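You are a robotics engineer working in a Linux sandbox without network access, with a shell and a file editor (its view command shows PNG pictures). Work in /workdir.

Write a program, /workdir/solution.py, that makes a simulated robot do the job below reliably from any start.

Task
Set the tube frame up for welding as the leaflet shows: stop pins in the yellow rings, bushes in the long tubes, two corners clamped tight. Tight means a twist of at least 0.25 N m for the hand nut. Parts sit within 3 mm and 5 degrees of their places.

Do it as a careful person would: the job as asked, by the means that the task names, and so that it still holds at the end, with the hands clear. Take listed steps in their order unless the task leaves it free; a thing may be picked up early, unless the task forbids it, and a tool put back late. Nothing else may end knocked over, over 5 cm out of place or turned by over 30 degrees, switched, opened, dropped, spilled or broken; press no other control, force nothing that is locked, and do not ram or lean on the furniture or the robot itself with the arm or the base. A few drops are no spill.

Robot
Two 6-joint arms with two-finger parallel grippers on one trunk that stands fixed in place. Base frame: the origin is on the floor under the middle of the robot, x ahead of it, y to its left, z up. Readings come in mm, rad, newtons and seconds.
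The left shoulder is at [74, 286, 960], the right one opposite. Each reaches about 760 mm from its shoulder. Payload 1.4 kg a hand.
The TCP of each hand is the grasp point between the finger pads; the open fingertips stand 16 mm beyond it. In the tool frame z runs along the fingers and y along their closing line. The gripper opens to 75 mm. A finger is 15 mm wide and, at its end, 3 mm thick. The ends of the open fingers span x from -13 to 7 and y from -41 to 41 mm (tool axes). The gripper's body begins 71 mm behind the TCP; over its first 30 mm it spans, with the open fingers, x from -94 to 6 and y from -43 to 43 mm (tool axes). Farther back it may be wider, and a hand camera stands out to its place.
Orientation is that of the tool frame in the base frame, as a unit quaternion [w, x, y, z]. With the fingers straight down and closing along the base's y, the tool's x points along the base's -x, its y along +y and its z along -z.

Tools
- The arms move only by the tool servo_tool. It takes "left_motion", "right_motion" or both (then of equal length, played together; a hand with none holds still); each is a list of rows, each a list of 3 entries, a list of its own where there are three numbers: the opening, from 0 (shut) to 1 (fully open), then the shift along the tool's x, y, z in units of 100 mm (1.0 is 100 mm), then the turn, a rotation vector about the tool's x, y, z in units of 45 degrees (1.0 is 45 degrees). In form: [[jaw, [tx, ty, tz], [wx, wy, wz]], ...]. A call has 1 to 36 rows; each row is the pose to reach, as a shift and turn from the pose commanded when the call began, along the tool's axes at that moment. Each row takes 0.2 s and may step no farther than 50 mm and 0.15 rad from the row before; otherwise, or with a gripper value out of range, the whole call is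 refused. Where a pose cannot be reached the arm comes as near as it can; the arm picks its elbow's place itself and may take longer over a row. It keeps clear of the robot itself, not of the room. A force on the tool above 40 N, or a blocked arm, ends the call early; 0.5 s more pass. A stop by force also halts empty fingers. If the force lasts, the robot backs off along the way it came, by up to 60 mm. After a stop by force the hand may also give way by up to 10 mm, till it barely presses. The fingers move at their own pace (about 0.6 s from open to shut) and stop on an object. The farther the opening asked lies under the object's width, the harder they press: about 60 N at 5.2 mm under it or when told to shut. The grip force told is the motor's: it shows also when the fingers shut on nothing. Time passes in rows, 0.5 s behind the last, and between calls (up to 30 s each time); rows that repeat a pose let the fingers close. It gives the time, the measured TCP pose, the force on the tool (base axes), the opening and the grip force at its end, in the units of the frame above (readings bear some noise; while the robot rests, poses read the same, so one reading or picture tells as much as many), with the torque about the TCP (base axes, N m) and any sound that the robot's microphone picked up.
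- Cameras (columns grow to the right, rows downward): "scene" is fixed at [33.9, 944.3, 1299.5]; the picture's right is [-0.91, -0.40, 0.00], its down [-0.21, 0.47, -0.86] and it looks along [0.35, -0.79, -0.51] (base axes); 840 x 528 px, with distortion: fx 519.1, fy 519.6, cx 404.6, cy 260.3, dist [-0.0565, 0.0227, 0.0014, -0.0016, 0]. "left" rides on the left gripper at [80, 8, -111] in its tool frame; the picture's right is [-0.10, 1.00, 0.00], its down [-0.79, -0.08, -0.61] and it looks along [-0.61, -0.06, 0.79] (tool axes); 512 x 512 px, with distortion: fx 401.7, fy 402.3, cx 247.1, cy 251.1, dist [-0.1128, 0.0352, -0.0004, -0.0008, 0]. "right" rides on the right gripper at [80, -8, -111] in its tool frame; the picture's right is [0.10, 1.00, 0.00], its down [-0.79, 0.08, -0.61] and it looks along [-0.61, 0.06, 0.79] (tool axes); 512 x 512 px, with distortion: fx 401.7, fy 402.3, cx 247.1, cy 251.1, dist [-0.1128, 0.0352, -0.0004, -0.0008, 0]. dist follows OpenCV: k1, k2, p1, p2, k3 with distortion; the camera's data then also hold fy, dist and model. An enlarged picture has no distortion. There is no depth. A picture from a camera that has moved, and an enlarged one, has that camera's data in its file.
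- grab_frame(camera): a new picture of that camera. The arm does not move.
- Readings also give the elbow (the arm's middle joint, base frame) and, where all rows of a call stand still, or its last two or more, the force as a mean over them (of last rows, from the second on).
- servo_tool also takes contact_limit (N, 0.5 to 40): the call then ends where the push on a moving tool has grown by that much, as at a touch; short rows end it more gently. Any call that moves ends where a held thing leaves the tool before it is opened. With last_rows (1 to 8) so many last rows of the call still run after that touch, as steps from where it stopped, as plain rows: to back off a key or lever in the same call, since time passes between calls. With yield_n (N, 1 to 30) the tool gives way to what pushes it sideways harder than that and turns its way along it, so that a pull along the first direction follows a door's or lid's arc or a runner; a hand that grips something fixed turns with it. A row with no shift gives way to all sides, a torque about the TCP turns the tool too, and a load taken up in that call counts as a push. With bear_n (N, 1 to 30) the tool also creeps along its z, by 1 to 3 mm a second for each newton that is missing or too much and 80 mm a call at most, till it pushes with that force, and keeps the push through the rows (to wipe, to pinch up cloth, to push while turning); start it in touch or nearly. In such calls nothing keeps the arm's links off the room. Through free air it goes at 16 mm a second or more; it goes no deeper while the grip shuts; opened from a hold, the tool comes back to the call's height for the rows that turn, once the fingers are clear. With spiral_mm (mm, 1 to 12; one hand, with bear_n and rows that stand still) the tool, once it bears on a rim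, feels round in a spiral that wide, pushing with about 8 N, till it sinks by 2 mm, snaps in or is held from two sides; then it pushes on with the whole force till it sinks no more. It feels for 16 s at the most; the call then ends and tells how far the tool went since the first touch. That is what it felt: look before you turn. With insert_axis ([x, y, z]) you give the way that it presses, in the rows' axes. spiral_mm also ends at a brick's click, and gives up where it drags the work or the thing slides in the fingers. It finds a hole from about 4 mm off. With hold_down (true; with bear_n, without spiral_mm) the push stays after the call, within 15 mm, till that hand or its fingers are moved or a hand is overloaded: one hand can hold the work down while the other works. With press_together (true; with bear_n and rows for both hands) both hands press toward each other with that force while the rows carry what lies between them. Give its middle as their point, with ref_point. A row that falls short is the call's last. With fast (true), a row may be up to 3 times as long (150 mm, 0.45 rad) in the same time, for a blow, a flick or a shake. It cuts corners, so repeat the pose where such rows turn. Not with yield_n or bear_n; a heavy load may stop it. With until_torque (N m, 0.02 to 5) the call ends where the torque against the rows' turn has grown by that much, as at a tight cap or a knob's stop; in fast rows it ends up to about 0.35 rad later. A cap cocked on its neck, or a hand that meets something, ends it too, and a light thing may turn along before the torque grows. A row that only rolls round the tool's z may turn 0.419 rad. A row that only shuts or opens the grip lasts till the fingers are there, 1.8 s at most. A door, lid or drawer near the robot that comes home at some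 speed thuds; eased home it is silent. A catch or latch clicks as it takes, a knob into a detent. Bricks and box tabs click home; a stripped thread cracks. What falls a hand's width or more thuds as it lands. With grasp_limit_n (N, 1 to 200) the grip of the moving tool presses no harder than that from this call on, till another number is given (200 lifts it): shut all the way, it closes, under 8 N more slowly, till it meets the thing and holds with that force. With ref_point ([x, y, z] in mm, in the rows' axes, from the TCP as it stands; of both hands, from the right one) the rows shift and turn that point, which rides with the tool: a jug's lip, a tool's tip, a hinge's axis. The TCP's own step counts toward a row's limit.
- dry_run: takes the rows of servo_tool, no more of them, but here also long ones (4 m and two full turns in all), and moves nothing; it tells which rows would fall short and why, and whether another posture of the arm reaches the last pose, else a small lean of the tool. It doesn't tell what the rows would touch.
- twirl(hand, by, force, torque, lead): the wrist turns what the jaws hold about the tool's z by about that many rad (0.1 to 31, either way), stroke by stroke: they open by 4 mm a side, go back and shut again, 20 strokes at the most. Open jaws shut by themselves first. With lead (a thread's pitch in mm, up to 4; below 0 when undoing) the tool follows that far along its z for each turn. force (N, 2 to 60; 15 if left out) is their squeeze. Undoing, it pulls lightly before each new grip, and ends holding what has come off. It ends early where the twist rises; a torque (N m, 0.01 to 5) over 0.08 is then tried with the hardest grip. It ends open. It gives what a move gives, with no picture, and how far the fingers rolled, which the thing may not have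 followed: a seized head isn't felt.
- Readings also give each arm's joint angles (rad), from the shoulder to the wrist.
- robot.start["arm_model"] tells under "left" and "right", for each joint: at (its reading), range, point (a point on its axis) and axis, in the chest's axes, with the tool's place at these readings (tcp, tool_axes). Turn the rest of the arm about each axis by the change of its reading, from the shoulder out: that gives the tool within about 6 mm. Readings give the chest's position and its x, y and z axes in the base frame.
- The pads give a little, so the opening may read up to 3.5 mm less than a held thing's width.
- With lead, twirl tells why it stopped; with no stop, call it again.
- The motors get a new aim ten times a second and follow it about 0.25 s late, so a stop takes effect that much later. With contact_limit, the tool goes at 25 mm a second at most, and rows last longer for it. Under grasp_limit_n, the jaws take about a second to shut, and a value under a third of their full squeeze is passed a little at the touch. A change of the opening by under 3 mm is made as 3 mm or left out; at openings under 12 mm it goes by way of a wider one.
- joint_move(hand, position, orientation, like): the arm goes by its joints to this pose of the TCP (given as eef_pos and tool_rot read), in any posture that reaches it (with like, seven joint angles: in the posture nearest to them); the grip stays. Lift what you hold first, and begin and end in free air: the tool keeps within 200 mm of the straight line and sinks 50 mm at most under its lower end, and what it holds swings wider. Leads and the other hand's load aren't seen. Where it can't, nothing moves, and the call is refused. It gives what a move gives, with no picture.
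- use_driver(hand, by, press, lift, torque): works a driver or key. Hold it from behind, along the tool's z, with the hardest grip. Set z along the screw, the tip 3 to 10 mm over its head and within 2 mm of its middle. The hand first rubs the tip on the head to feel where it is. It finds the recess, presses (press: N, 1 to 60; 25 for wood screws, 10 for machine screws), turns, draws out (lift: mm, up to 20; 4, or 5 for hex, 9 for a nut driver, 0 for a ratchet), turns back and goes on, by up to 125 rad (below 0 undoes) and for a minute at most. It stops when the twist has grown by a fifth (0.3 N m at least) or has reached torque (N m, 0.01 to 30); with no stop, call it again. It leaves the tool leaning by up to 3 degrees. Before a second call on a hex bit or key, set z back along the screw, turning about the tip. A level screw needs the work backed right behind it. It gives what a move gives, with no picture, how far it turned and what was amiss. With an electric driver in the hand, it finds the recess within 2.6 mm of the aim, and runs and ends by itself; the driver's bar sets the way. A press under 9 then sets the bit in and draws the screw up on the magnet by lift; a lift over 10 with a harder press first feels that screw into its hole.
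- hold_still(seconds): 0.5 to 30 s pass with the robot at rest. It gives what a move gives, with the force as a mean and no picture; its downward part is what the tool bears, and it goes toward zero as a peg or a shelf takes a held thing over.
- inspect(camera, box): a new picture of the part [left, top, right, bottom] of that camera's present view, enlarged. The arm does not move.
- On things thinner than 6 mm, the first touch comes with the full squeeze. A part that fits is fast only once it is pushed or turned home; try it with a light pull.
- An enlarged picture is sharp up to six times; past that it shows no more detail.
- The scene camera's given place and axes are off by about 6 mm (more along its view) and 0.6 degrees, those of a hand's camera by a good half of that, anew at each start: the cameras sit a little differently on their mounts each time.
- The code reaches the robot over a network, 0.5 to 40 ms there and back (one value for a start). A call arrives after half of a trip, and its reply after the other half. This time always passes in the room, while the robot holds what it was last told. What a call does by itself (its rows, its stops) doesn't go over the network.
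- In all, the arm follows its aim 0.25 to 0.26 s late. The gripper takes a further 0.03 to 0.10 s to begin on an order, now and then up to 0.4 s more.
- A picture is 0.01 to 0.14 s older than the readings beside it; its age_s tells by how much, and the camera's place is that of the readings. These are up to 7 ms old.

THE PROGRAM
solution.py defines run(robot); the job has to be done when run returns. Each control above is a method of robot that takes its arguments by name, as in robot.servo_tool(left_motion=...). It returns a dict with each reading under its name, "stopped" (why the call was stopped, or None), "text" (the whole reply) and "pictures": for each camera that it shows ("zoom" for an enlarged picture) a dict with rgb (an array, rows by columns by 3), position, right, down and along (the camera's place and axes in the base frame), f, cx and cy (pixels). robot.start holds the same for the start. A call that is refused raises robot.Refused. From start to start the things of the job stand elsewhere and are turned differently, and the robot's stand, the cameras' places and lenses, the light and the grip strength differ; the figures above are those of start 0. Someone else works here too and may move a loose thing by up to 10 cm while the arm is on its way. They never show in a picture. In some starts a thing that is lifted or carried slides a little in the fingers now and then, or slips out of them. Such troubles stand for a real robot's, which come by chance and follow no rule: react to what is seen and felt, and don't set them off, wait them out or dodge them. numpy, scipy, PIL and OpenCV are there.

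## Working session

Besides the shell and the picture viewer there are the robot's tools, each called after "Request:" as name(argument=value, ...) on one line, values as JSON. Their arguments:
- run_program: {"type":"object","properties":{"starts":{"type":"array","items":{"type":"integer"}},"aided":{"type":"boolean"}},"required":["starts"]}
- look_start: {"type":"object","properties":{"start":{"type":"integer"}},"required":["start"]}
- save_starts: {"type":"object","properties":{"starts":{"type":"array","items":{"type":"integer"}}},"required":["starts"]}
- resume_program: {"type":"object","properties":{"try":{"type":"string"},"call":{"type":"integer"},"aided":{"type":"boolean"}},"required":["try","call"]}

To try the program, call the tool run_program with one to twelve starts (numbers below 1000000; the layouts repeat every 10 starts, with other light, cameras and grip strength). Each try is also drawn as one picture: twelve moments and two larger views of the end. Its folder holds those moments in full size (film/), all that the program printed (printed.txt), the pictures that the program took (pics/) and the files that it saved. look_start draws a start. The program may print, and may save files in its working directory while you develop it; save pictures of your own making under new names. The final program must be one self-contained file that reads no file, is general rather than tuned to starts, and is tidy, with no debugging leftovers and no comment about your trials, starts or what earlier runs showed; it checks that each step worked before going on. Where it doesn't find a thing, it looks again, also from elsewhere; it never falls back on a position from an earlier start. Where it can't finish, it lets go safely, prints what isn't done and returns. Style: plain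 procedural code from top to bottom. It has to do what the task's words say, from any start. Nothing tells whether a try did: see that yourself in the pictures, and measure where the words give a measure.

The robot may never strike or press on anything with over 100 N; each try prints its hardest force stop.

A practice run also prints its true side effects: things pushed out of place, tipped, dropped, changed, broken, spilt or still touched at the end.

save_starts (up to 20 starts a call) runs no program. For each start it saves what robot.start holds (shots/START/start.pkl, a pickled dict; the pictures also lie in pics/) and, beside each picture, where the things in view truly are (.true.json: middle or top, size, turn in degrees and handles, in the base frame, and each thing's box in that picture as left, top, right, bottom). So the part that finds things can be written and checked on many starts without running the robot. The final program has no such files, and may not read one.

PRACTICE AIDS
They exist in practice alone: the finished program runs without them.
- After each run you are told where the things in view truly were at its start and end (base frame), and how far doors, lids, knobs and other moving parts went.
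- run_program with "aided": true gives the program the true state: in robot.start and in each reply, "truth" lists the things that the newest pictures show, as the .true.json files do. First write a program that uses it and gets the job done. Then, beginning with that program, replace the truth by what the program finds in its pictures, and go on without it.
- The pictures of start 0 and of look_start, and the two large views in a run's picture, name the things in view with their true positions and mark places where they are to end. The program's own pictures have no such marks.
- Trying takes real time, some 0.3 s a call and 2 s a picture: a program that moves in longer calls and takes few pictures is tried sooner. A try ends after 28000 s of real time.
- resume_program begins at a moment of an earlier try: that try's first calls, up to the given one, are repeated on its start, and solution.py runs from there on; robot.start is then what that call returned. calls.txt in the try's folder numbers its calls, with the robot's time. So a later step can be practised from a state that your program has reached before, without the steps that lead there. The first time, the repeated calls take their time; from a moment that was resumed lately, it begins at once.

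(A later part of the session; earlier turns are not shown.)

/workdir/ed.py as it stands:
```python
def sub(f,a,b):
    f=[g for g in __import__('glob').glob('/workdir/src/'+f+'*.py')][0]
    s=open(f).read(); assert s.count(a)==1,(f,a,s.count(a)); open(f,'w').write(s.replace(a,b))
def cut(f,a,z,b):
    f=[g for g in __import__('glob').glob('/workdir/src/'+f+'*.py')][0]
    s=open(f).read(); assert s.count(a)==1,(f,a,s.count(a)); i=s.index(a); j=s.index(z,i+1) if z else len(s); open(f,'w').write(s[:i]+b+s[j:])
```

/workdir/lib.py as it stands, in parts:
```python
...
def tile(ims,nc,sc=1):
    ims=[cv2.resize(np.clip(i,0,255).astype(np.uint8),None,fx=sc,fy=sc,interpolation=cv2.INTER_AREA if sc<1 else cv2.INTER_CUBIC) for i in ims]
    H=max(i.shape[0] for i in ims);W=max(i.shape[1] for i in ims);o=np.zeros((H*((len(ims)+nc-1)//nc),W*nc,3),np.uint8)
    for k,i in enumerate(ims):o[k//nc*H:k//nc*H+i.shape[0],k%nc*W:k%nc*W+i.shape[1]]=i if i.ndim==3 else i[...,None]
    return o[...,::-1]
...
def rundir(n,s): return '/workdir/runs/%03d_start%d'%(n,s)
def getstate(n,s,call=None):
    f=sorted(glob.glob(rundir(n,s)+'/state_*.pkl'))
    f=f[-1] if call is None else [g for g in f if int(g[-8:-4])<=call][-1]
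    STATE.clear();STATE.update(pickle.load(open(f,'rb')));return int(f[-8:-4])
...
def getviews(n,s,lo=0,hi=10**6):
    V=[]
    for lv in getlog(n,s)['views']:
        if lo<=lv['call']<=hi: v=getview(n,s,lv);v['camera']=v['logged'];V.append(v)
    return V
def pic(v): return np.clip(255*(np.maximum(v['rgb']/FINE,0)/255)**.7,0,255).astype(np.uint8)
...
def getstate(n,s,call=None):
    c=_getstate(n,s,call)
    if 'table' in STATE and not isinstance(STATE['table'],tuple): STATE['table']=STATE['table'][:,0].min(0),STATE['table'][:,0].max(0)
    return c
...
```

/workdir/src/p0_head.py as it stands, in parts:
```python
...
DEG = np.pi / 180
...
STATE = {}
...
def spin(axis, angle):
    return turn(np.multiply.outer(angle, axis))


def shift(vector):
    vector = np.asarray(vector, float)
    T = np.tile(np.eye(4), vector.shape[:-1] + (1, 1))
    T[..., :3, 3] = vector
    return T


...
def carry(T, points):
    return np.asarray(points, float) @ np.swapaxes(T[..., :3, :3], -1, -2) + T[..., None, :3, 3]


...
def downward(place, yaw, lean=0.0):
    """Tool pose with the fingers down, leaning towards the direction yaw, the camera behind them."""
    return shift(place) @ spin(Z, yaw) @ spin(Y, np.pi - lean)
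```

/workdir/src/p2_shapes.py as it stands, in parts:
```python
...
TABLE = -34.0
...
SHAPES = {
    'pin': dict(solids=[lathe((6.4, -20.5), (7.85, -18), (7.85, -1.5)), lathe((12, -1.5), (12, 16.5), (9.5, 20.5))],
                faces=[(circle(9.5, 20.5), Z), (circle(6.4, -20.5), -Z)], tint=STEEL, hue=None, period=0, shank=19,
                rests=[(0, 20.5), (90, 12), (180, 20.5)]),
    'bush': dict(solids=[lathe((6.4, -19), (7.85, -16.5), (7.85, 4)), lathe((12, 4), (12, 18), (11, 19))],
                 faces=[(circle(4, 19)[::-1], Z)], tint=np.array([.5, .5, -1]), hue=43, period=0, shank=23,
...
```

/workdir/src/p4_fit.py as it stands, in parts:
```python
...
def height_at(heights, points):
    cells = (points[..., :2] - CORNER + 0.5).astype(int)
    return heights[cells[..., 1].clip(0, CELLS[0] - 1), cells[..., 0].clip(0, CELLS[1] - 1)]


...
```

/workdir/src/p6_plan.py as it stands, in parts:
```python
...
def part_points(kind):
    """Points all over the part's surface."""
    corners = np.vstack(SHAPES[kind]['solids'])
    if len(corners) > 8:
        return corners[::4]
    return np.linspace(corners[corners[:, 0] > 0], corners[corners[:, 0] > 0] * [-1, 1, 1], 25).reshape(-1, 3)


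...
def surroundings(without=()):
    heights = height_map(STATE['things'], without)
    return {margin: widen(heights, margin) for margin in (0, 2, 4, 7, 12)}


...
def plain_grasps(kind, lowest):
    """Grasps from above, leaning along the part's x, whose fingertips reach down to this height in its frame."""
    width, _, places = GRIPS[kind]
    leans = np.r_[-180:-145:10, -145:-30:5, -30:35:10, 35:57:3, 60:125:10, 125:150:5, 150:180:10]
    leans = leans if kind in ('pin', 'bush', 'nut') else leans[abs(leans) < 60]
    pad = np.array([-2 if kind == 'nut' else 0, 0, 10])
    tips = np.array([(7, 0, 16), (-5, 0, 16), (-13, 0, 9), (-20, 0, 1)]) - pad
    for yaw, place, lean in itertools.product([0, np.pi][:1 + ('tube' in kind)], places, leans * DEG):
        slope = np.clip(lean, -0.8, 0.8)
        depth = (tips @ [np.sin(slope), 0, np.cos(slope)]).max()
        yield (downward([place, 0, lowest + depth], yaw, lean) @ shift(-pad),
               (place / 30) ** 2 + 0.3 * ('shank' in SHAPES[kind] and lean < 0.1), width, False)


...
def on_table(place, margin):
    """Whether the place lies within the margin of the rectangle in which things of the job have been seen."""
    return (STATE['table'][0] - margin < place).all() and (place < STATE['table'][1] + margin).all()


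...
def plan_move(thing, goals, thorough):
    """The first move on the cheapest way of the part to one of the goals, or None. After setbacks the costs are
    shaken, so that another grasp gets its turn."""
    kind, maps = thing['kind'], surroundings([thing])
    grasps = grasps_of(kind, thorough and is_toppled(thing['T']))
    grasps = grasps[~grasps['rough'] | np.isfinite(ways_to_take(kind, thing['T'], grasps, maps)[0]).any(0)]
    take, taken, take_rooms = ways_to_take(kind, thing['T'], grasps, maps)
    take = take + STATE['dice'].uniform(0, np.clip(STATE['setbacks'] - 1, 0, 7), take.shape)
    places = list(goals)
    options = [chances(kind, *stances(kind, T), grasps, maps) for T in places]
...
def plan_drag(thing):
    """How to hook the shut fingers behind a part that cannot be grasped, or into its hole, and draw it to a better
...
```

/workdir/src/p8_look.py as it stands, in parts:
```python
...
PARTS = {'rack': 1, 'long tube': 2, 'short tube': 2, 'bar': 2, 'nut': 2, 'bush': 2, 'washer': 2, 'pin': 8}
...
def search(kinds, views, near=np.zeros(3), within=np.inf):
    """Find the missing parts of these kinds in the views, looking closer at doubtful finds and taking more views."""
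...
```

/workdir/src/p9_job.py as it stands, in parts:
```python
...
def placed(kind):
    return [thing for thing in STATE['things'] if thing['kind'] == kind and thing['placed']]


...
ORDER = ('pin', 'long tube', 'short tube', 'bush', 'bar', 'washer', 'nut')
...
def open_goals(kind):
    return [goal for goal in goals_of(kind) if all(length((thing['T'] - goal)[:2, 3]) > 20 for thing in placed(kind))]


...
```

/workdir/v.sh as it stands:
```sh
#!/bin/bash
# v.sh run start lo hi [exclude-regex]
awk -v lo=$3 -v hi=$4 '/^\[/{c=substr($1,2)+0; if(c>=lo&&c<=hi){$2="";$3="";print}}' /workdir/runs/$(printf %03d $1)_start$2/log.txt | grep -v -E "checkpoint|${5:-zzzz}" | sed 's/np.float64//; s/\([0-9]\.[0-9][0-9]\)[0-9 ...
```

```bash
cd /workdir; ./v.sh 26 87 715 770 'settled|sight ' 150 | head -60; echo; ./v.sh 26 87 850 900 'settled|sight |trim' 150 | head -30
```

```text
[715 trim [ 2.15 -0.96 0. 0. ] [-0. 0.7 -0.17 -0.07 -0.4 -0.4 ]
[716 trim [ 1.42 -0.16 0. 0. ] [ 0.04 0.77 0.01 -0.33 -0.38 -0.34]
[717 closed 24.2 [-0.48 -0.82 -0.19 0.39 -0.18 0.04]
[721 grip 0.97 0.97 [ 0.56 -0.14 -1.01 -0.11]
[722 trim [ 2.32 -0.5 0. -0. ] [ 0.07 0.46 0.21 -0.26 -0.5 -0.41]
[723 trim [ 2.02 0.27 0. -0. ] [ 0.14 0.44 0.17 -0.58 0.06 -0.16]
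[724 trim [-0.16 1.43 0. -0. ] [ 0.25 0.44 0.03 -0.23 0.07 -0.05]
[725 trim [ 0.09 -0.62 0. -0. ] [ 0.13 0.35 0.06 -0.34 -0.16 0.06]
[726 dip [ 2.02 -1.39 6.5 ] [ 1.94 0.07 0.09 -0.86 -0.42 -0.08] [ 0.06 1.83 -0.01 0.03 -0.16 -0.06]
[727 pushed [ 4.42 -2.7 20.96 -0.37 -1.15 -0.36] [ 0.11 1.61 1.08 -1.35 0.04 -0.06]
[728 grip 0.88 0.86 [ 0.14 -0.03 -0.28 -0.11]
[728 MISS 0 [5.94 2.92] 1.5 news [-1.07 -1.89 0.12]
[730 trim [ 2.08 0.4 -0.57 -0. ] [ 0.14 -0.63 0.36 -0.41 0.47 0.05]
[731 trim [ 0.41 -0.04 -0.2 -0. ] [ 0.09 -0.53 0.26 -0.28 -0.07 -0.07]
[732 dip [ 1.72 -1.96 8.2 ] [-0.67 0.36 -6.8 -0.63 0.58 0.15] [ 0.05 0.73 -0.16 0.68 -0.35 -0.07]
[733 pushed [-0.17 -0.6 0.5 -0.72 0.41 0.02] [ 0.13 0.73 0.73 -1.01 -0.13 0.13]
[736 PUT washer 0.91 [-0. -0. 0.] [ 0.06 -0.16 0.67]
[736 MOVE washer [ 271.97 -377.86 -29.5 ] [-50. 100.] right 2.7 [38/0>38/0 gaps [8, 8]]
[740 seen washer 1.02 [-0. -0. -0.] [ 1.44 -2.23 0.16]
[741 trim [-0.65 0.93 0. 0. ] [-0.1 1.19 -1.04 0.49 -0.4 -0.3 ]
[742 trim [-0.85 0.44 -0.47 0. ] [-0.12 1.04 -0.35 0.14 -0.5 -0.19]
[743 closed 24.2 [ 4.48 0.15 0.01 0.24 -0.94 -0.34]
[746 grip 0.18 0.94 [-1.11 -0.1 -0.67 -0.02]
[747 trim [ 2.12 0.53 0. -0. ] [ 0.07 0.38 0.4 -0.78 0.32 0.6 ]
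[748 trim [ 2.11 0.7 0. -0. ] [ 0.07 0.3 0.39 -1.1 0.59 0.61]
[749 trim [ 0.34 0.56 0. -0. ] [-0.02 0.31 0.23 -0.74 0.13 0.2 ]
[750 dip [ 2.06 -0.21 6.45] [ 6.86 -0.61 1.89 0.08 -0.16 0.08] [-0.01 1.47 0.54 0.81 0.18 0.04]
[751 pushed [12.11 -1.46 15.81 0.24 -1.18 -0.04] [-0.03 0.52 0.46 0.25 0.12 0.03]
[752 pushed [16.88 -2.87 1.88 0.58 -2.11 -0.11] [-0.04 0.89 0.58 -0.28 -0.09 0.01]
[753 grip 0.84 0.92 [-0.08 0.57 0.01 0.15]
[753 MISS 0 [12.71 7.56] -18.5 news [ 0.89 2.79 -0.5 ]
[755 trim [ 0.81 2.42 -0.19 0. ] [-0.02 -0.49 0.01 0.38 -0.1 0.01]
[756 trim [ 2.25 0.43 -0.44 -0. ] [-0.14 -0.44 -0.01 -0.28 -0.09 0.03]
[757 trim [-0.18 0.55 -0.95 0. ] [-0.02 -0.44 0.34 -0.85 0.34 0.07]
[758 trim [-0.43 0.25 -0.32 0. ] [-0.04 -0.44 0.4 -0.92 -0.12 0.05]
[759 dip [ 3.41 -0.53 8.32] [ 8.54 0.39 2.35 0.01 -1.7 -0.08] [-0.14 1.65 0.29 1.5 0.02 -0.08]
[760 pushed [10.88 -0.74 14.05 0.2 -1.67 -0.2 ] [-0.14 0.37 0.61 -0.57 -0.14 0.02]
[761 pushed [17.15 -2.63 2.45 0.4 -2.89 -0.23] [-0.04 0.9 0.58 0.13 -0.09 0.05]
[762 pushed [22.04 -3.39 2.36 0.42 -3.92 -0.26] [0. 1.23 0.55 0.58 0.02 0.04]
[763 grip 0.92 0.98 [-0.29 -0.11 0.52 0.11]
[763 MISS 1 [17.24 13.41] -19.14 news [ 1.21 0.09 -0.5 ]
[765 trim [1.98 1.15 0. 0. ] [-0.05 -0.62 0.11 0.35 -0.06 0.03]
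[766 trim [ 2. 1.1 -0.44 0. ] [-0.06 -0.46 0.06 -0.31 0.28 0.03]
[767 trim [-0.64 1.42 -0.69 0. ] [-0.01 -0.45 0.33 -0.79 0.06 -0.07]
[768 trim [-0.69 0.65 -0.37 0. ] [-0.04 -0.45 0.44 -0.95 -0.3 0.07]
[769 trim [-0.25 -0.3 -0.15 0. ] [ 0.01 -0.47 0.43 -0.85 -0.06 0.04]
[770 dip [ 3.67 -0.02 8.15] [ 8.87 1.43 -1.09 -0.26 -1.28 -0.06] [-0.14 0.67 0.56 1.63 0.07 -0.08]

[850 PUT washer 1.02 [-0. -0. -0.] [ 2.93 -0.01 0.33]
[862 INSPECT long tube 0.94 [-75.42 0.66 12.4 ] 89.96 0.68 0.05
[862 INSPECT long tube 0.95 [75.76 -0.11 12.53] -90.09 0.48 0.09
[862 INSPECT short tube 0.95 [ 0.93 124.72 12.5 ] 0.26 1.09 0.26
[862 INSPECT short tube 0.97 [ 1.09 -125.48 12.6 ] -179.78 1.11 0.22
[862 INSPECT bar 0.95 [ 50.52 -100.27 32.16] 45.89 0.6 0.89
[862 INSPECT bar 0.93 [-49.28 99.96 32.05] 45.45 0.72 0.45
[862 MOVE washer [ 276.34 -380.1 -29.5 ] [-50. 100.] right 2.9 [44/0>44/0 gaps [8, 8]]
[867 seen washer 1.01 [-0. -0. -0.] [-1.08 1.2 -0.6 ]
[872 closed 24.6 [ 1.17 0.99 0.07 -0.04 -0.66 -0.17]
[876 grip 0.93 0.89 [-0.15 -0.13 -0.2 -0.13]
[882 dip [3.31 0.46 8.01] [ 0.26 0.3 -0.38 -0.26 0.26 0.42] [ 0.17 1.67 -0.11 -0.3 -0.02 0.13]
[883 pushed [ 0.61 1.16 19.97 -0.08 -0.47 0.31] [-0. 2.66 0.7 -2.56 -0.29 -0.03]
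[884 PLUMB [-2.05 1.4 17.5 0.02 -0.07 0.34] [0.02 0.61 0.58 2.88 0.02 0. ]
[885 pushed [-1.61 1.03 7.76 0.17 -0.36 0.13] [-0.03 0.43 0.14 -0.22 -0.14 0.09]
[886 pushed [-0.42 0.36 0.48 0.29 -0.7 0.11] [-0. 0.93 0.56 -1.1 -0.18 0.11]
[890 PUT washer 0.88 [-0. -0. 0.] [-0.27 0.08 0.42]
[890 MOVE nut [-186.7 -285.95 -19. ] [ 50. -100.] right 0.2 [0/0>0/0 gaps [8, 8]]
[892 seen nut 1.0 [ 0. 0. -0.54] [ 0.79 -0.7 0.01]
[896 closed 38.5 [-2.26 -1. -0.91 0.25 0.73 0.12]
[900 grip 0.78 0.87 [ 0.44 -0.05 0.52 0.02]
```

```bash
cd /workdir; cat > t97.py <<'E'
from lib import *
getstate(26,87,740)
V=getviews(26,87,738,836)
print([v['call'] for v in V])
ims=[cv2.resize(pic(v),(420,420)) for v in V[:8]]
cv2.imwrite('/tmp/m.png',tile(ims,4))
E
python3 t97.py
```

```text
[740, 746, 753, 763, 774, 789, 798, 812, 822, 832, 836]
```

View /tmp/m.png

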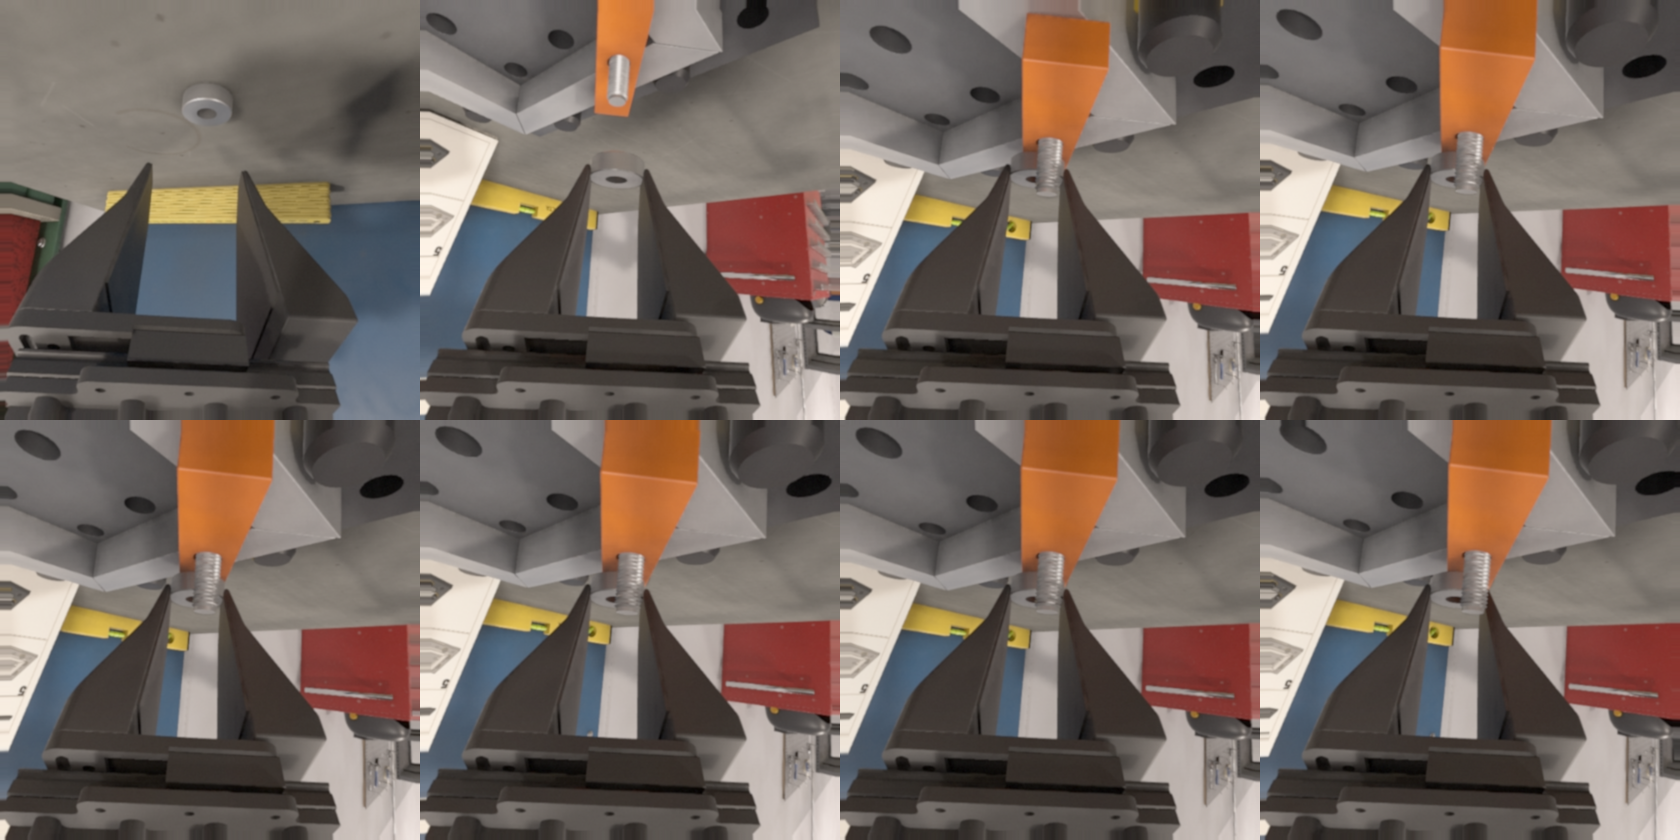

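```bash
cd /workdir; cat > t97.py <<'E'
from lib import *
getstate(26,85,598)
V=getviews(26,85,598,625)
print([v['call'] for v in V])
ims=[cv2.resize(pic(v),(420,420)) for v in V[:4]]
cv2.imwrite('/tmp/m.png',tile(ims,4))
E
python3 t97.py;  ./v.sh 26 85 570 612 'settled|sight |trim' 150 | head -50; grep -n "bush" runs/026_start85/calls.txt | head
```

```text
[598, 601, 609, 620, 624]
[577 REVIEWED 3 {'bush': 0} [('bush', (0.96), array([ 27., -208., -23.]), array([-0.42, 0.89, 0.19]))]
[577 DRAGGED [ 26.62 -208.01 -23. -154.94 -0.42 0.89 0.19] [ 16.58 -200.7 -23. 167.27 0.22 0.96 0.19]
[577 MOVE bush [ 26.62 -208.01 -23. ] [-125. -275.] right 6.8 [0/0>0/0 gaps [3, 8]]
[579 seen bush 0.99 [-0. -0.11 -0.02] [ 1.09 -2.13 -2.1 ]
[586 closed 22.7 [ 1.04 1.47 -1.24 0.21 -0.75 0.12]
[590 grip 0.5 0.91 [ 1.26 0.04 0.14 -0.02]
[595 dip [ 2.15 -3.3 5.06] [-2.27 1.09 -2.34 -0.57 0.73 0.12] [0.07 1.44 0.06 0.09 0.23 0.23]
[598 PUT bush 0.98 [-0. 0.03 0.01] [-1.75 -1.8 -2.39]
[598 MOVE bush [-126.75 -276.8 -23. ] [74.84 -0.5 ] right 2.1 [-37/0>41/0 gaps [8, 8]]
[601 seen bush 0.98 [ 0. -0.27 -0.05] [ 0.45 -1.24 -1.65]
[605 closed 22.5 [ 0.68 0.45 -2.43 -0.46 -0.2 -0.32]
[609 grip -0.01 0.5 [ 0. -0. 0. 0.]
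```

View /tmp/m.png

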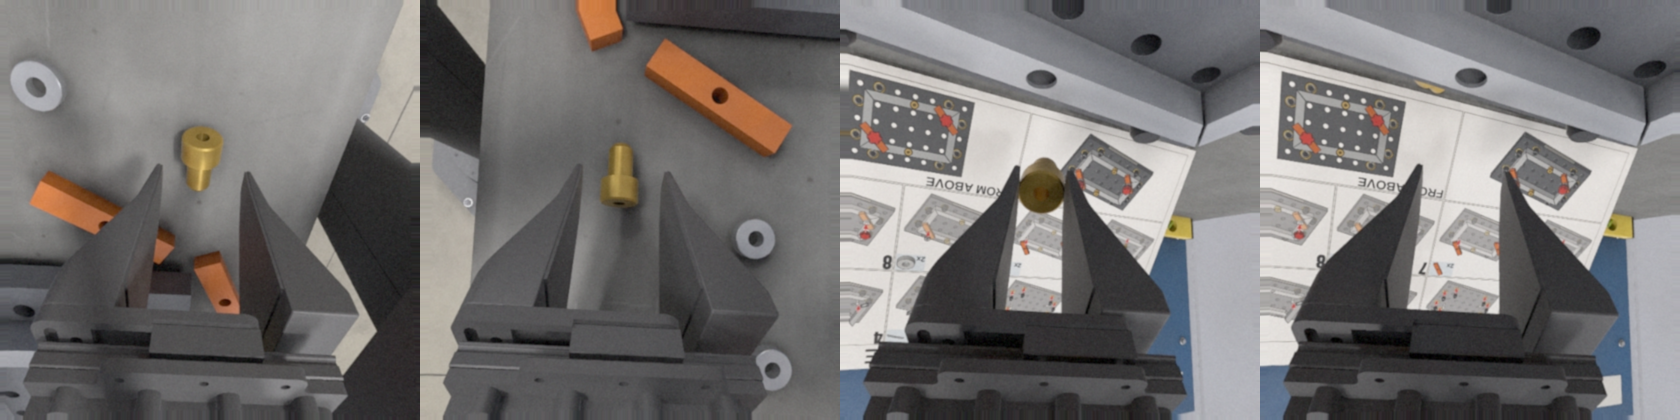

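```bash
cd /workdir; cat > t98.py <<'E'
import glob,re
import numpy as np
rows=[];n=0
for f in sorted(glob.glob('runs/02[0-6]_start*/log.txt')):
    L=open(f).read().split('\n');kind=None
    for i,l in enumerate(L):
        if ' MOVE ' in l: kind=l.split('MOVE ')[1].split(' [')[0];first=True;mv=l
        m=re.search(r'\] grip (\S+) (\S+)',l)
        if m and first:
            first=False;n+=1;a,b=map(float,m.groups())
            if b<=0.6:
                nxt=[k for k in L[i+1:i+150] if re.search('PUT|MISHAP|MISS',k)][:3]
                end=[k for k in L[i+1:i+250] if re.search('PUT|MISHAP',k)][:1]
                print(f[5:16],l.split(']')[0][:5],kind,a,b,re.search(r'\[(-?\d+/-?\d+>-?\d+/-?\d+)',mv).group(1),'|',sum('MISS' in k for k in L[i+1:L.index(end[0])]) if end else '-',end[0].split('] ',1)[1][:40] if end else '')
print(n)
E
python3 t98.py
```

```text
020_start41 [220  pin 0.45 0.55 38/0>38/0 | 0 PUT pin 0.96 [-0. -0. -0.] [ 0.2  -1.52 
020_start46 [674  nut 0.48 0.57 40/0>41/0 | 1 PUT nut 0.9 [ 0.    0.   -0.52] [ 0.74 -
020_start48 [176  pin 0.48 0.54 34/0>35/0 | 0 PUT pin 0.82 [-0.  0. -0.] [ 0.99 -0.04 
020_start48 [990  nut 0.5 0.53 34/0>35/0 | 1 PUT nut 0.79 [ 0.   0.  -0.2] [11.04 -4.
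020_start49 [881  nut 0.17 0.5 47/0>47/0 | 2 PUT nut 0.48 [-0.  -0.   4.6] [3.83 2.5 
022_start51 [638  washer 0.6 0.53 0/0>0/0 | 0 PUT washer 0.88 [-0. -0.  0.] [ 0.14 -0.
022_start56 [556  bush 0.32 0.58 44/0>44/0 | 0 PUT bush 0.98 [-0.  0.  0.] [ 1.63  1.55
022_start56 [801  nut 0.47 0.52 40/0>41/0 | 1 PUT nut 0.89 [ 0.    0.   -0.91] [ 1.18 
023_start60 [851  nut 0.36 0.5 38/0>38/0 | 1 PUT nut 0.93 [ 0.    0.   -1.85] [2.69 1
023_start61 [586  washer 0.45 0.52 0/0>0/0 | 0 PUT washer 0.89 [-0. -0. -0.] [-0.17 -0.
023_start63 [167  pin 0.6 0.56 35/0>35/0 | 0 PUT pin 0.51 [-0.  0.  0.] [-4.74 -2.15 
023_start66 [901  nut 0.55 0.53 40/0>41/0 | 1 PUT nut 0.99 [ 0.   -0.   -0.05] [ 0.46 
023_start67 [249  long tube 0.51 0.5 0/0>0/0 | 0 PUT long tube 0.84 [ 0.   -0.   -0.33] [
024_start73 [211  pin 0.55 0.5 35/0>35/0 | 1 PUT pin 0.35 [-0. -0.  0.] [8.73 6.51 4.
024_start73 [686  bush 0.43 0.5 50/0>50/0 | 0 PUT bush 0.84 [-0.  0.  0.] [ 3.79 -0.01
024_start74 [681  bush 0.07 0.52 43/0>44/0 | 0 PUT bush 0.83 [-0.  0. -0.] [ 2.85  3.05
024_start76 [861  nut 0.49 0.51 40/0>41/0 | 2 PUT nut 0.98 [ 0.   -0.    0.21] [ 1.28 
024_start77 [834  nut 0.57 0.6 0/0>0/0 | 1 PUT nut 0.91 [ 0.   -0.   -0.14] [ 0.17 
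024_start79 [864  nut 0.46 0.5 47/0>47/0 | 1 PUT nut 1.0 [-0.   -0.    8.69] [2.4  2.
025_start33 [194  pin 0.5 0.5 35/0>35/0 | 0 PUT pin 0.88 [ 0. -0.  0.] [ 1.   -0.24 
025_start34 [502  long tube 0.29 0.5 0/0>-6/6 | 0 MISHAP a long tube did not come down at 
026_start82 [576  bush 0.32 0.54 43/0>44/0 | 0 PUT bush 0.97 [-0.  0. -0.] [ 2.86 -0.11
026_start83 [572  bush 0.34 0.59 50/0>50/0 | 0 PUT bush 0.92 [ 0.  0. -0.] [ 2.17  0.32
026_start85 [609  bush -0.01 0.5 -37/0>41/0 | 0 PUT bush 0.09 [ 0. -0.  0.] [-1.93 -7.81
026_start86 [988  nut 0.52 0.52 40/0>41/0 | 1 PUT nut 0.91 [0.   0.   0.71] [ 0.93 -0.
026_start89 [830  nut 0.42 0.5 46/0>47/0 | 1 PUT nut 1.0 [-0.   -0.   -1.97] [ 0.84 -
1244
```

```bash
cd /workdir; cat > t99.py <<'E'
from lib import *
import glob
def stage(n,s,kind):
    for f in sorted(glob.glob(rundir(n,s)+'/state_*.pkl')):
        c=int(f[-8:-4]);getstate(n,s,c)
        if all(len(placed(k))==PARTS[k] for k in ORDER[:ORDER.index(kind)]): return c
n,s=int(sys.argv[1]),int(sys.argv[2]);rng=np.random.default_rng(s);N=int(sys.argv[3])
only=sys.argv[4:] 
for kind in ORDER:
    c=stage(n,s,kind);STATE['setbacks']=0;STATE['drags']=[]
    th=[t for t in STATE['things'] if t['kind']==kind and not t['placed']][0];home=th['T'][:3,3].copy()
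    maps=surroundings([th])
    for roll,mid in SHAPES[kind]['rests']:
        if only and '%s%d'%(kind.split()[0],roll) not in only: continue
        out=[];t0=time.time()
        while len(out)<N:
            p=rng.uniform([-200,-450],[200,450]);sup=height_at(maps[0],p)
            if sup not in (TABLE,0) or not on_table(p,0): continue
            T=shift([*p,sup+mid])@spin(Z,rng.uniform(0,6.28))@spin(X,roll*DEG);pts=carry(T,part_points(kind))
            if height_at(maps[12],pts).max()>sup or height_at(maps[0],pts).min()<sup: continue
            th['T']=T
            m=plan_move(th,open_goals(kind),False)
            if not m or m['cost']>3.5: m=plan_move(th,open_goals(kind),True)
            r='(%d,%d,%d) '%(*p,sup)+('%.1f%s'%(m['cost'],'' if m['final'] else '*') if m else '-')
            if not m or m['take']>4.5:
                d=plan_drag(th);r+=' D%.0f'%d['cost'] if d else ' D-'
            out.append(r)
        print(kind,roll,' | '.join(out),'%.0fs'%(time.time()-t0),flush=True)
E
(OMP_NUM_THREADS=1 timeout 570 python3 t99.py 26 80 4 > /tmp/a.txt 2>&1 &); OMP_NUM_THREADS=1 timeout 570 python3 t99.py 26 81 4 > /tmp/b.txt 2>&1; cat /tmp/a.txt; echo; cat /tmp/b.txt
```

```text
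pin 0 (-83,111,0) 0.1 | (15,74,0) 0.2 | (10,65,0) 0.2 | (173,-306,-34) 1.9 1s
pin 90 (25,426,-34) 5.7* | (91,-51,0) 6.3* | (79,292,-34) 6.4* | (-92,137,0) 5.2* 31s
pin 180 (-85,326,-34) 9.4* | (-1,396,-34) - D1 | (-30,-64,0) 7.8* | (15,-2,0) 9.4* 27s
long tube 0 (-161,408,-34) 0.2 | (-121,375,-34) 0.3 | (-26,19,0) 0.0 | (-129,336,-34) 0.2 2s
long tube 90 (-2,27,0) 8.5* | (189,391,-34) 10.9* | (-23,301,-34) 8.8* | (-127,322,-34) 8.3* 9s
long tube -90 (-131,383,-34) 8.3* | (-78,294,-34) 8.3* | (-57,344,-34) 8.4* | (198,373,-34) - D5 10s
short tube 0 (172,386,-34) 2.6 | (-51,299,-34) 0.1 | (-65,-435,-34) 0.7 | (-67,348,-34) 0.1 1s
short tube 90 (-158,423,-34) 8.3* | (-80,312,-34) 8.3* | (-143,-342,-34) 8.9* | (133,414,-34) 12.5* 16s
short tube -90 (98,417,-34) 9.2* | (-177,246,-34) 8.4* | (9,403,-34) 8.4* | (-104,-411,-34) 8.7* 17s
bush 0 (181,-367,-34) 2.0 | (23,-335,-34) 0.9 | (-59,204,-34) 0.2 | (45,232,-34) 0.3 1s
bush 79 (170,319,-34) 7.1* | (-158,-71,-34) 2.1 | (-107,408,-34) 2.6 | (-15,355,-34) 3.9 18s
bush 180 (188,239,-34) - D105 | (-24,-203,-34) - D105 | (144,358,-34) - D105 | (-48,447,-34) - D105 21s
bar 0 (188,-292,-34) 7.5 D4 | (42,245,-34) 0.7 | (-165,-207,-34) 0.7 | (-34,306,-34) 0.4 5s
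bar 90 (27,-246,-34) 10.9* | (-177,333,-34) 10.1* | (-10,421,-34) 10.2* | (91,326,-34) 10.5* 14s
washer 0 (-3,-205,-34) 1.2 | (151,365,-34) 1.4 | (-152,75,-34) 0.7 | (-176,389,-34) 0.2 1s
washer 90 (-51,446,-34) 2.9 | (-104,246,-34) 2.6 | (-36,-225,-34) - D4 | (-36,-269,-34) 2.7 3s
nut 0 (-8,-220,-34) 1.8 | (-43,300,-34) 0.1 | (-3,0,0) 0.1 | (-10,335,-34) 0.1 1s
nut 90 (-15,-30,0) 6.0* | (-73,261,-34) 5.8* | (158,353,-34) 7.5* | (-116,-327,-34) 7.0* 52s
nut 60 (-165,196,-34) 2.1 | (-21,-398,-34) 4.6 | (-88,392,-34) 2.0 | (-67,231,-34) 3.0 11s
nut 180 (-86,-334,-34) 8.3* | (35,271,-34) 7.7* | (-82,-426,-34) 8.4* | (-134,238,-34) 8.1* 32s

pin 0 (-26,-259,-34) 0.2 | (44,-49,0) 0.2 | (-88,-409,-34) 0.3 | (86,-82,0) 0.1 1s
pin 90 (-39,-65,0) 5.1* | (192,-420,-34) 7.8* | (-155,380,-34) 2.7 | (-133,-340,-34) 5.2* 23s
pin 180 (-54,37,0) 8.3* | (175,-177,-34) - D1 | (-158,-435,-34) 8.4* | (-159,-313,-34) 8.4* 25s
long tube 0 (-125,410,-34) 1.0 | (-121,-346,-34) 0.2 | (-81,445,-34) 1.2 | (-32,368,-34) 2.2 2s
long tube 90 (-8,321,-34) 9.2* | (-98,432,-34) 8.4* | (-141,-412,-34) 8.3* | (-80,382,-34) 8.3* 10s
long tube -90 (-148,-422,-34) 8.3* | (167,42,-34) 8.7* | (177,-55,-34) 8.6* | (-50,355,-34) 8.5* 10s
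short tube 0 (-72,373,-34) 0.3 | (-37,304,-34) 0.1 | (57,277,-34) 0.2 | (53,441,-34) 0.3 1s
short tube 90 (31,264,-34) 8.5* | (-102,353,-34) 8.5* | (-63,276,-34) 8.3* | (-98,280,-34) 8.3* 15s
short tube -90 (-74,257,-34) 8.3* | (-120,-361,-34) 8.3* | (-75,396,-34) 8.4* | (-29,419,-34) 8.4* 15s
bush 0 (-121,406,-34) 0.8 | (-3,68,0) 0.2 | (190,358,-34) 1.3 | (-95,-368,-34) 0.3 1s
bush 79 (-119,-394,-34) 2.2 | (193,-300,-34) 5.8* | (189,105,-34) 6.0* | (52,250,-34) 2.4 20s
bush 180 (87,399,-34) - D105 | (-7,-267,-34) - D105 | (-35,261,-34) - D105 | (10,246,-34) - D105 45s
bar 0 (174,351,-34) 1.0 | (-50,378,-34) 0.4 | (-118,359,-34) 0.4 | (-41,285,-34) 0.3 1s
bar 90 (149,168,-34) 11.6* | (197,379,-34) 10.5* | (-12,416,-34) 10.1* | (2,1,0) 10.2* 16s
washer 0 (70,231,-34) 0.1 | (-38,204,-34) 0.1 | (-125,274,-34) 0.1 | (-56,-332,-34) 0.1 1s
washer 90 (-157,-125,-34) - D22 | (20,251,-34) 2.6 | (148,342,-34) 2.7 | (-76,250,-34) 2.6 3s
nut 0 (-132,-395,-34) 0.2 | (-113,366,-34) 0.4 | (99,401,-34) 0.4 | (-6,-376,-34) 0.1 1s
nut 90 (131,435,-34) 3.9 | (-66,-436,-34) 3.5 | (-33,-226,-34) 5.9* | (-96,-227,-34) 5.8* 40s
nut 60 (81,236,-34) 2.0 | (14,28,0) 2.2 | (-156,429,-34) 6.2* | (105,277,-34) 3.2 11s
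nut 180 (-147,383,-34) 8.0* | (-149,281,-34) 8.4* | (173,-324,-34) - D1 | (18,-4,0) 7.8* 37s
```

```bash
cd /workdir; python3 - <<'E'
from ed import *
sub('p6','''        depth = (tips @ [np.sin(slope), 0, np.cos(slope)]).max()
        yield (downward([place, 0, lowest + depth], yaw, lean) @ shift(-pad),''','''        depth = (tips @ [np.sin(slope), 0, np.cos(slope)]).max()
        height = lowest + depth if abs(lean) < 2.1 else min(lowest + depth, SHAPES[kind]['rests'][0][1] - depth - 3)
        yield (downward([place, 0, height], yaw, lean) @ shift(-pad),''')
E
sed -i "s/'' if m\['final'\] else '\*') if m else '-')/'' if m['final'] else '*')+' '+describe(m).split('[')[1].split(' ')[0]+' %.1f'%m['left'][2,2] if m else '-')/" t99.py
cat >> lib.py <<'E'
def describe(m):
    f = lambda T: '%d/%d' % (np.degrees(np.arccos(np.clip(-(T @ m['grasp']['tool'])[2, 2], -1, 1))) * -np.sign((T @ m['grasp']['tool'])[2, 0] + 1e-6), np.degrees(np.arcsin(np.clip((T @ m['grasp']['tool'])[2, 1], -1, 1))))
    return '%s %.1f [%s>%s gaps %s]' % (m['hand'], m['cost'], f(m['taken']), f(m['left']), m['gaps']) + ' ROUGH %d' % m['grasp']['width'] * int(m['grasp']['rough'])
E
(OMP_NUM_THREADS=1 timeout 570 python3 t99.py 26 80 6 pin180 bush180 nut180 > /tmp/a.txt 2>&1 &); OMP_NUM_THREADS=1 timeout 570 python3 t99.py 26 81 6 pin180 bush180 nut180 > /tmp/b.txt 2>&1; sleep 5; cat /tmp/a.txt; echo; cat /tmp/b.txt; grep -n "REVIEWED.*-1\.\]" runs/02*/log.txt | cut -c1-200 | head -20
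```

```text
pin 180 (-83,111,0) 8.1* 55/0>-35/0 0.0 | (15,74,0) 8.2* -40/0>50/0 0.0 | (10,65,0) 8.2* -40/0>50/0 0.0 | (173,-306,-34) 9.9* 40/0>-50/0 0.0 | (25,426,-34) 8.6* 50/0>-40/0 0.0 | (91,-51,0) 8.5* 50/0>-40/0 0.0 33s
bush 180 (79,292,-34) 9.7* -40/0>61/0 0.2 | (183,236,-34) 10.8* -40/0>61/0 0.2 | (-85,326,-34) 9.8* -40/0>61/0 0.2 | (-1,396,-34) 9.8* -40/0>61/0 0.2 | (81,357,-34) 9.8* -40/0>61/0 0.2 | (-30,-64,0) 11.2* -40/0>61/0 0.2 34s
nut 180 (15,-2,0) 7.8* 50/0>-39/0 0.0 | (-46,-366,-34) 7.9* -40/0>50/0 0.0 | (181,407,-34) 7.7* 50/0>-39/0 0.0 | (-161,408,-34) 7.6* 50/0>-39/0 0.0 | (-60,235,-34) 7.7* -40/0>50/0 0.0 | (-138,415,-34) 7.6* 49/0>-39/0 0.0 50s

pin 180 (-26,-259,-34) 8.0* 50/0>-40/0 0.0 | (44,-49,0) 8.0* 50/0>-40/0 0.0 | (-88,-409,-34) 8.1* 50/0>-39/0 0.0 | (86,-82,0) 8.0* 50/0>-40/0 0.0 | (-39,-65,0) 8.0* 50/0>-40/0 0.0 | (192,-420,-34) 8.7* 40/0>-50/0 0.0 32s
bush 180 (-113,229,-34) 10.6* -40/0>61/0 0.2 | (169,-196,-34) - D1 | (-68,419,-34) 10.7* -40/0>61/0 0.2 | (104,392,-34) 10.7* -40/0>61/0 0.2 | (175,-322,-34) - D1 | (-98,238,-34) 10.6* -40/0>61/0 0.2 49s
nut 180 (-142,-432,-34) 7.6* 50/0>-40/0 0.0 | (196,354,-34) 8.1* 50/0>-40/0 0.0 | (175,-177,-34) 10.1* 50/0>-40/0 0.0 | (-65,-217,-34) 7.7* 50/0>-40/0 0.0 | (-20,445,-34) 7.9* -40/0>50/0 0.0 | (-80,237,-34) 7.9* -40/0>50/0 0.0 54s
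runs/020_start44/log.txt:36:[113 216s 55:09] REVIEWED 3 {'pin': 0} [('pin', np.float64(0.92), array([-178., -266.,  -14.]), array([ 0., -0., -1.]))]
runs/025_start32/log.txt:323:[563 1108s 20:33] REVIEWED 13 {'pin': 0} [('pin', np.float64(0.79), array([ -56., -332.,  -14.]), array([ 0.,  0., -1.]))]
runs/026_start88/log.txt:403:[535 862s 49:46] REVIEWED 3 {'bush': 0} [('bush', np.float64(0.96), array([ 204., -510.,  -15.]), array([ 0.,  0., -1.]))]
runs/026_start88/log.txt:410:[549 899s 50:28] REVIEWED 3 {'bush': 0} [('bush', np.float64(0.96), array([ 170., -523.,  -15.]), array([ 0.,  0., -1.]))]
runs/026_start88/log.txt:425:[570 939s 51:12] REVIEWED 3 {'bush': 0} [('bush', np.float64(0.97), array([ 135., -531.,  -15.]), array([ 0.,  0., -1.]))]
runs/026_start88/log.txt:435:[587 980s 52:05] REVIEWED 3 {'bush': 0} [('bush', np.float64(0.97), array([ 105., -508.,  -15.]), array([-0.,  0., -1.]))]
runs/026_start88/log.txt:448:[606 1020s 52:40] REVIEWED 3 {'bush': 0} [('bush', np.float64(0.97), array([  81., -507.,  -15.]), array([ 0., -0., -1.]))]
runs/026_start88/log.txt:456:[622 1062s 53:21] REVIEWED 3 {'bush': 0} [('bush', np.float64(0.96), array([  40., -493.,  -15.]), array([ 0., -0., -1.]))]
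runs/026_start88/log.txt:464:[637 1097s 54:02] REVIEWED 3 {'bush': 0} [('bush', np.float64(0.97), array([  19., -455.,  -15.]), array([-0.,  0., -1.]))]
runs/026_start88/log.txt:472:[650 1126s 54:42] REVIEWED 3 {'bush': 0} [('bush', np.float64(0.97), array([  26., -416.,  -15.]), array([ 0.,  0., -1.]))]
runs/026_start88/log.txt:481:[664 1158s 55:23] REVIEWED 3 {'bush': 0} [('bush', np.float64(0.95), array([  26., -375.,  -15.]), array([-0.,  0., -1.]))]
runs/026_start88/log.txt:489:[677 1186s 55:51] REVIEWED 3 {'bush': 0} [('bush', np.float64(0.93), array([  25., -336.,  -15.]), array([ 0.,  0., -1.]))]
runs/026_start88/log.txt:501:[694 1216s 56:19] REVIEWED 3 {'bush': 0} [('bush', np.float64(0.94), array([  19., -296.,  -15.]), array([ 0., -0., -1.]))]
runs/026_start88/log.txt:512:[709 1246s 56:49] REVIEWED 3 {'bush': 0} [('bush', np.float64(0.95), array([  19., -257.,  -15.]), array([ 0.,  0., -1.]))]
runs/026_start88/log.txt:522:[723 1274s 57:19] REVIEWED 3 {'bush': 0} [('bush', np.float64(0.96), array([   6., -219.,  -15.]), array([ 0., -0., -1.]))]
runs/026_start88/log.txt:532:[739 1310s 57:52] REVIEWED 3 {'bush': 0} [('bush', np.float64(0.95), array([ -30., -196.,  -15.]), array([-0.,  0., -1.]))]
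runs/026_start88/log.txt:543:[754 1345s 58:28] REVIEWED 3 {'bush': 0} [('bush', np.float64(0.97), array([ -72., -195.,  -15.]), array([ 0., -0., -1.]))]
runs/026_start88/log.txt:555:[770 1381s 59:07] REVIEWED 3 {'bush': 0} [('bush', np.float64(0.95), array([-113., -193.,  -15.]), array([ 0.,  0., -1.]))]
runs/026_start88/log.txt:564:[786 1425s 00:01] REVIEWED 3 {'bush': 0} [('bush', np.float64(0.96), array([-155., -184.,  -15.]), array([ 0.,  0., -1.]))]
runs/026_start88/log.txt:572:[799 1458s 00:43] REVIEWED 3 {'bush': 0} [('bush', np.float64(0.96), array([-195., -182.,  -15.]), array([ 0.,  0., -1.]))]
```

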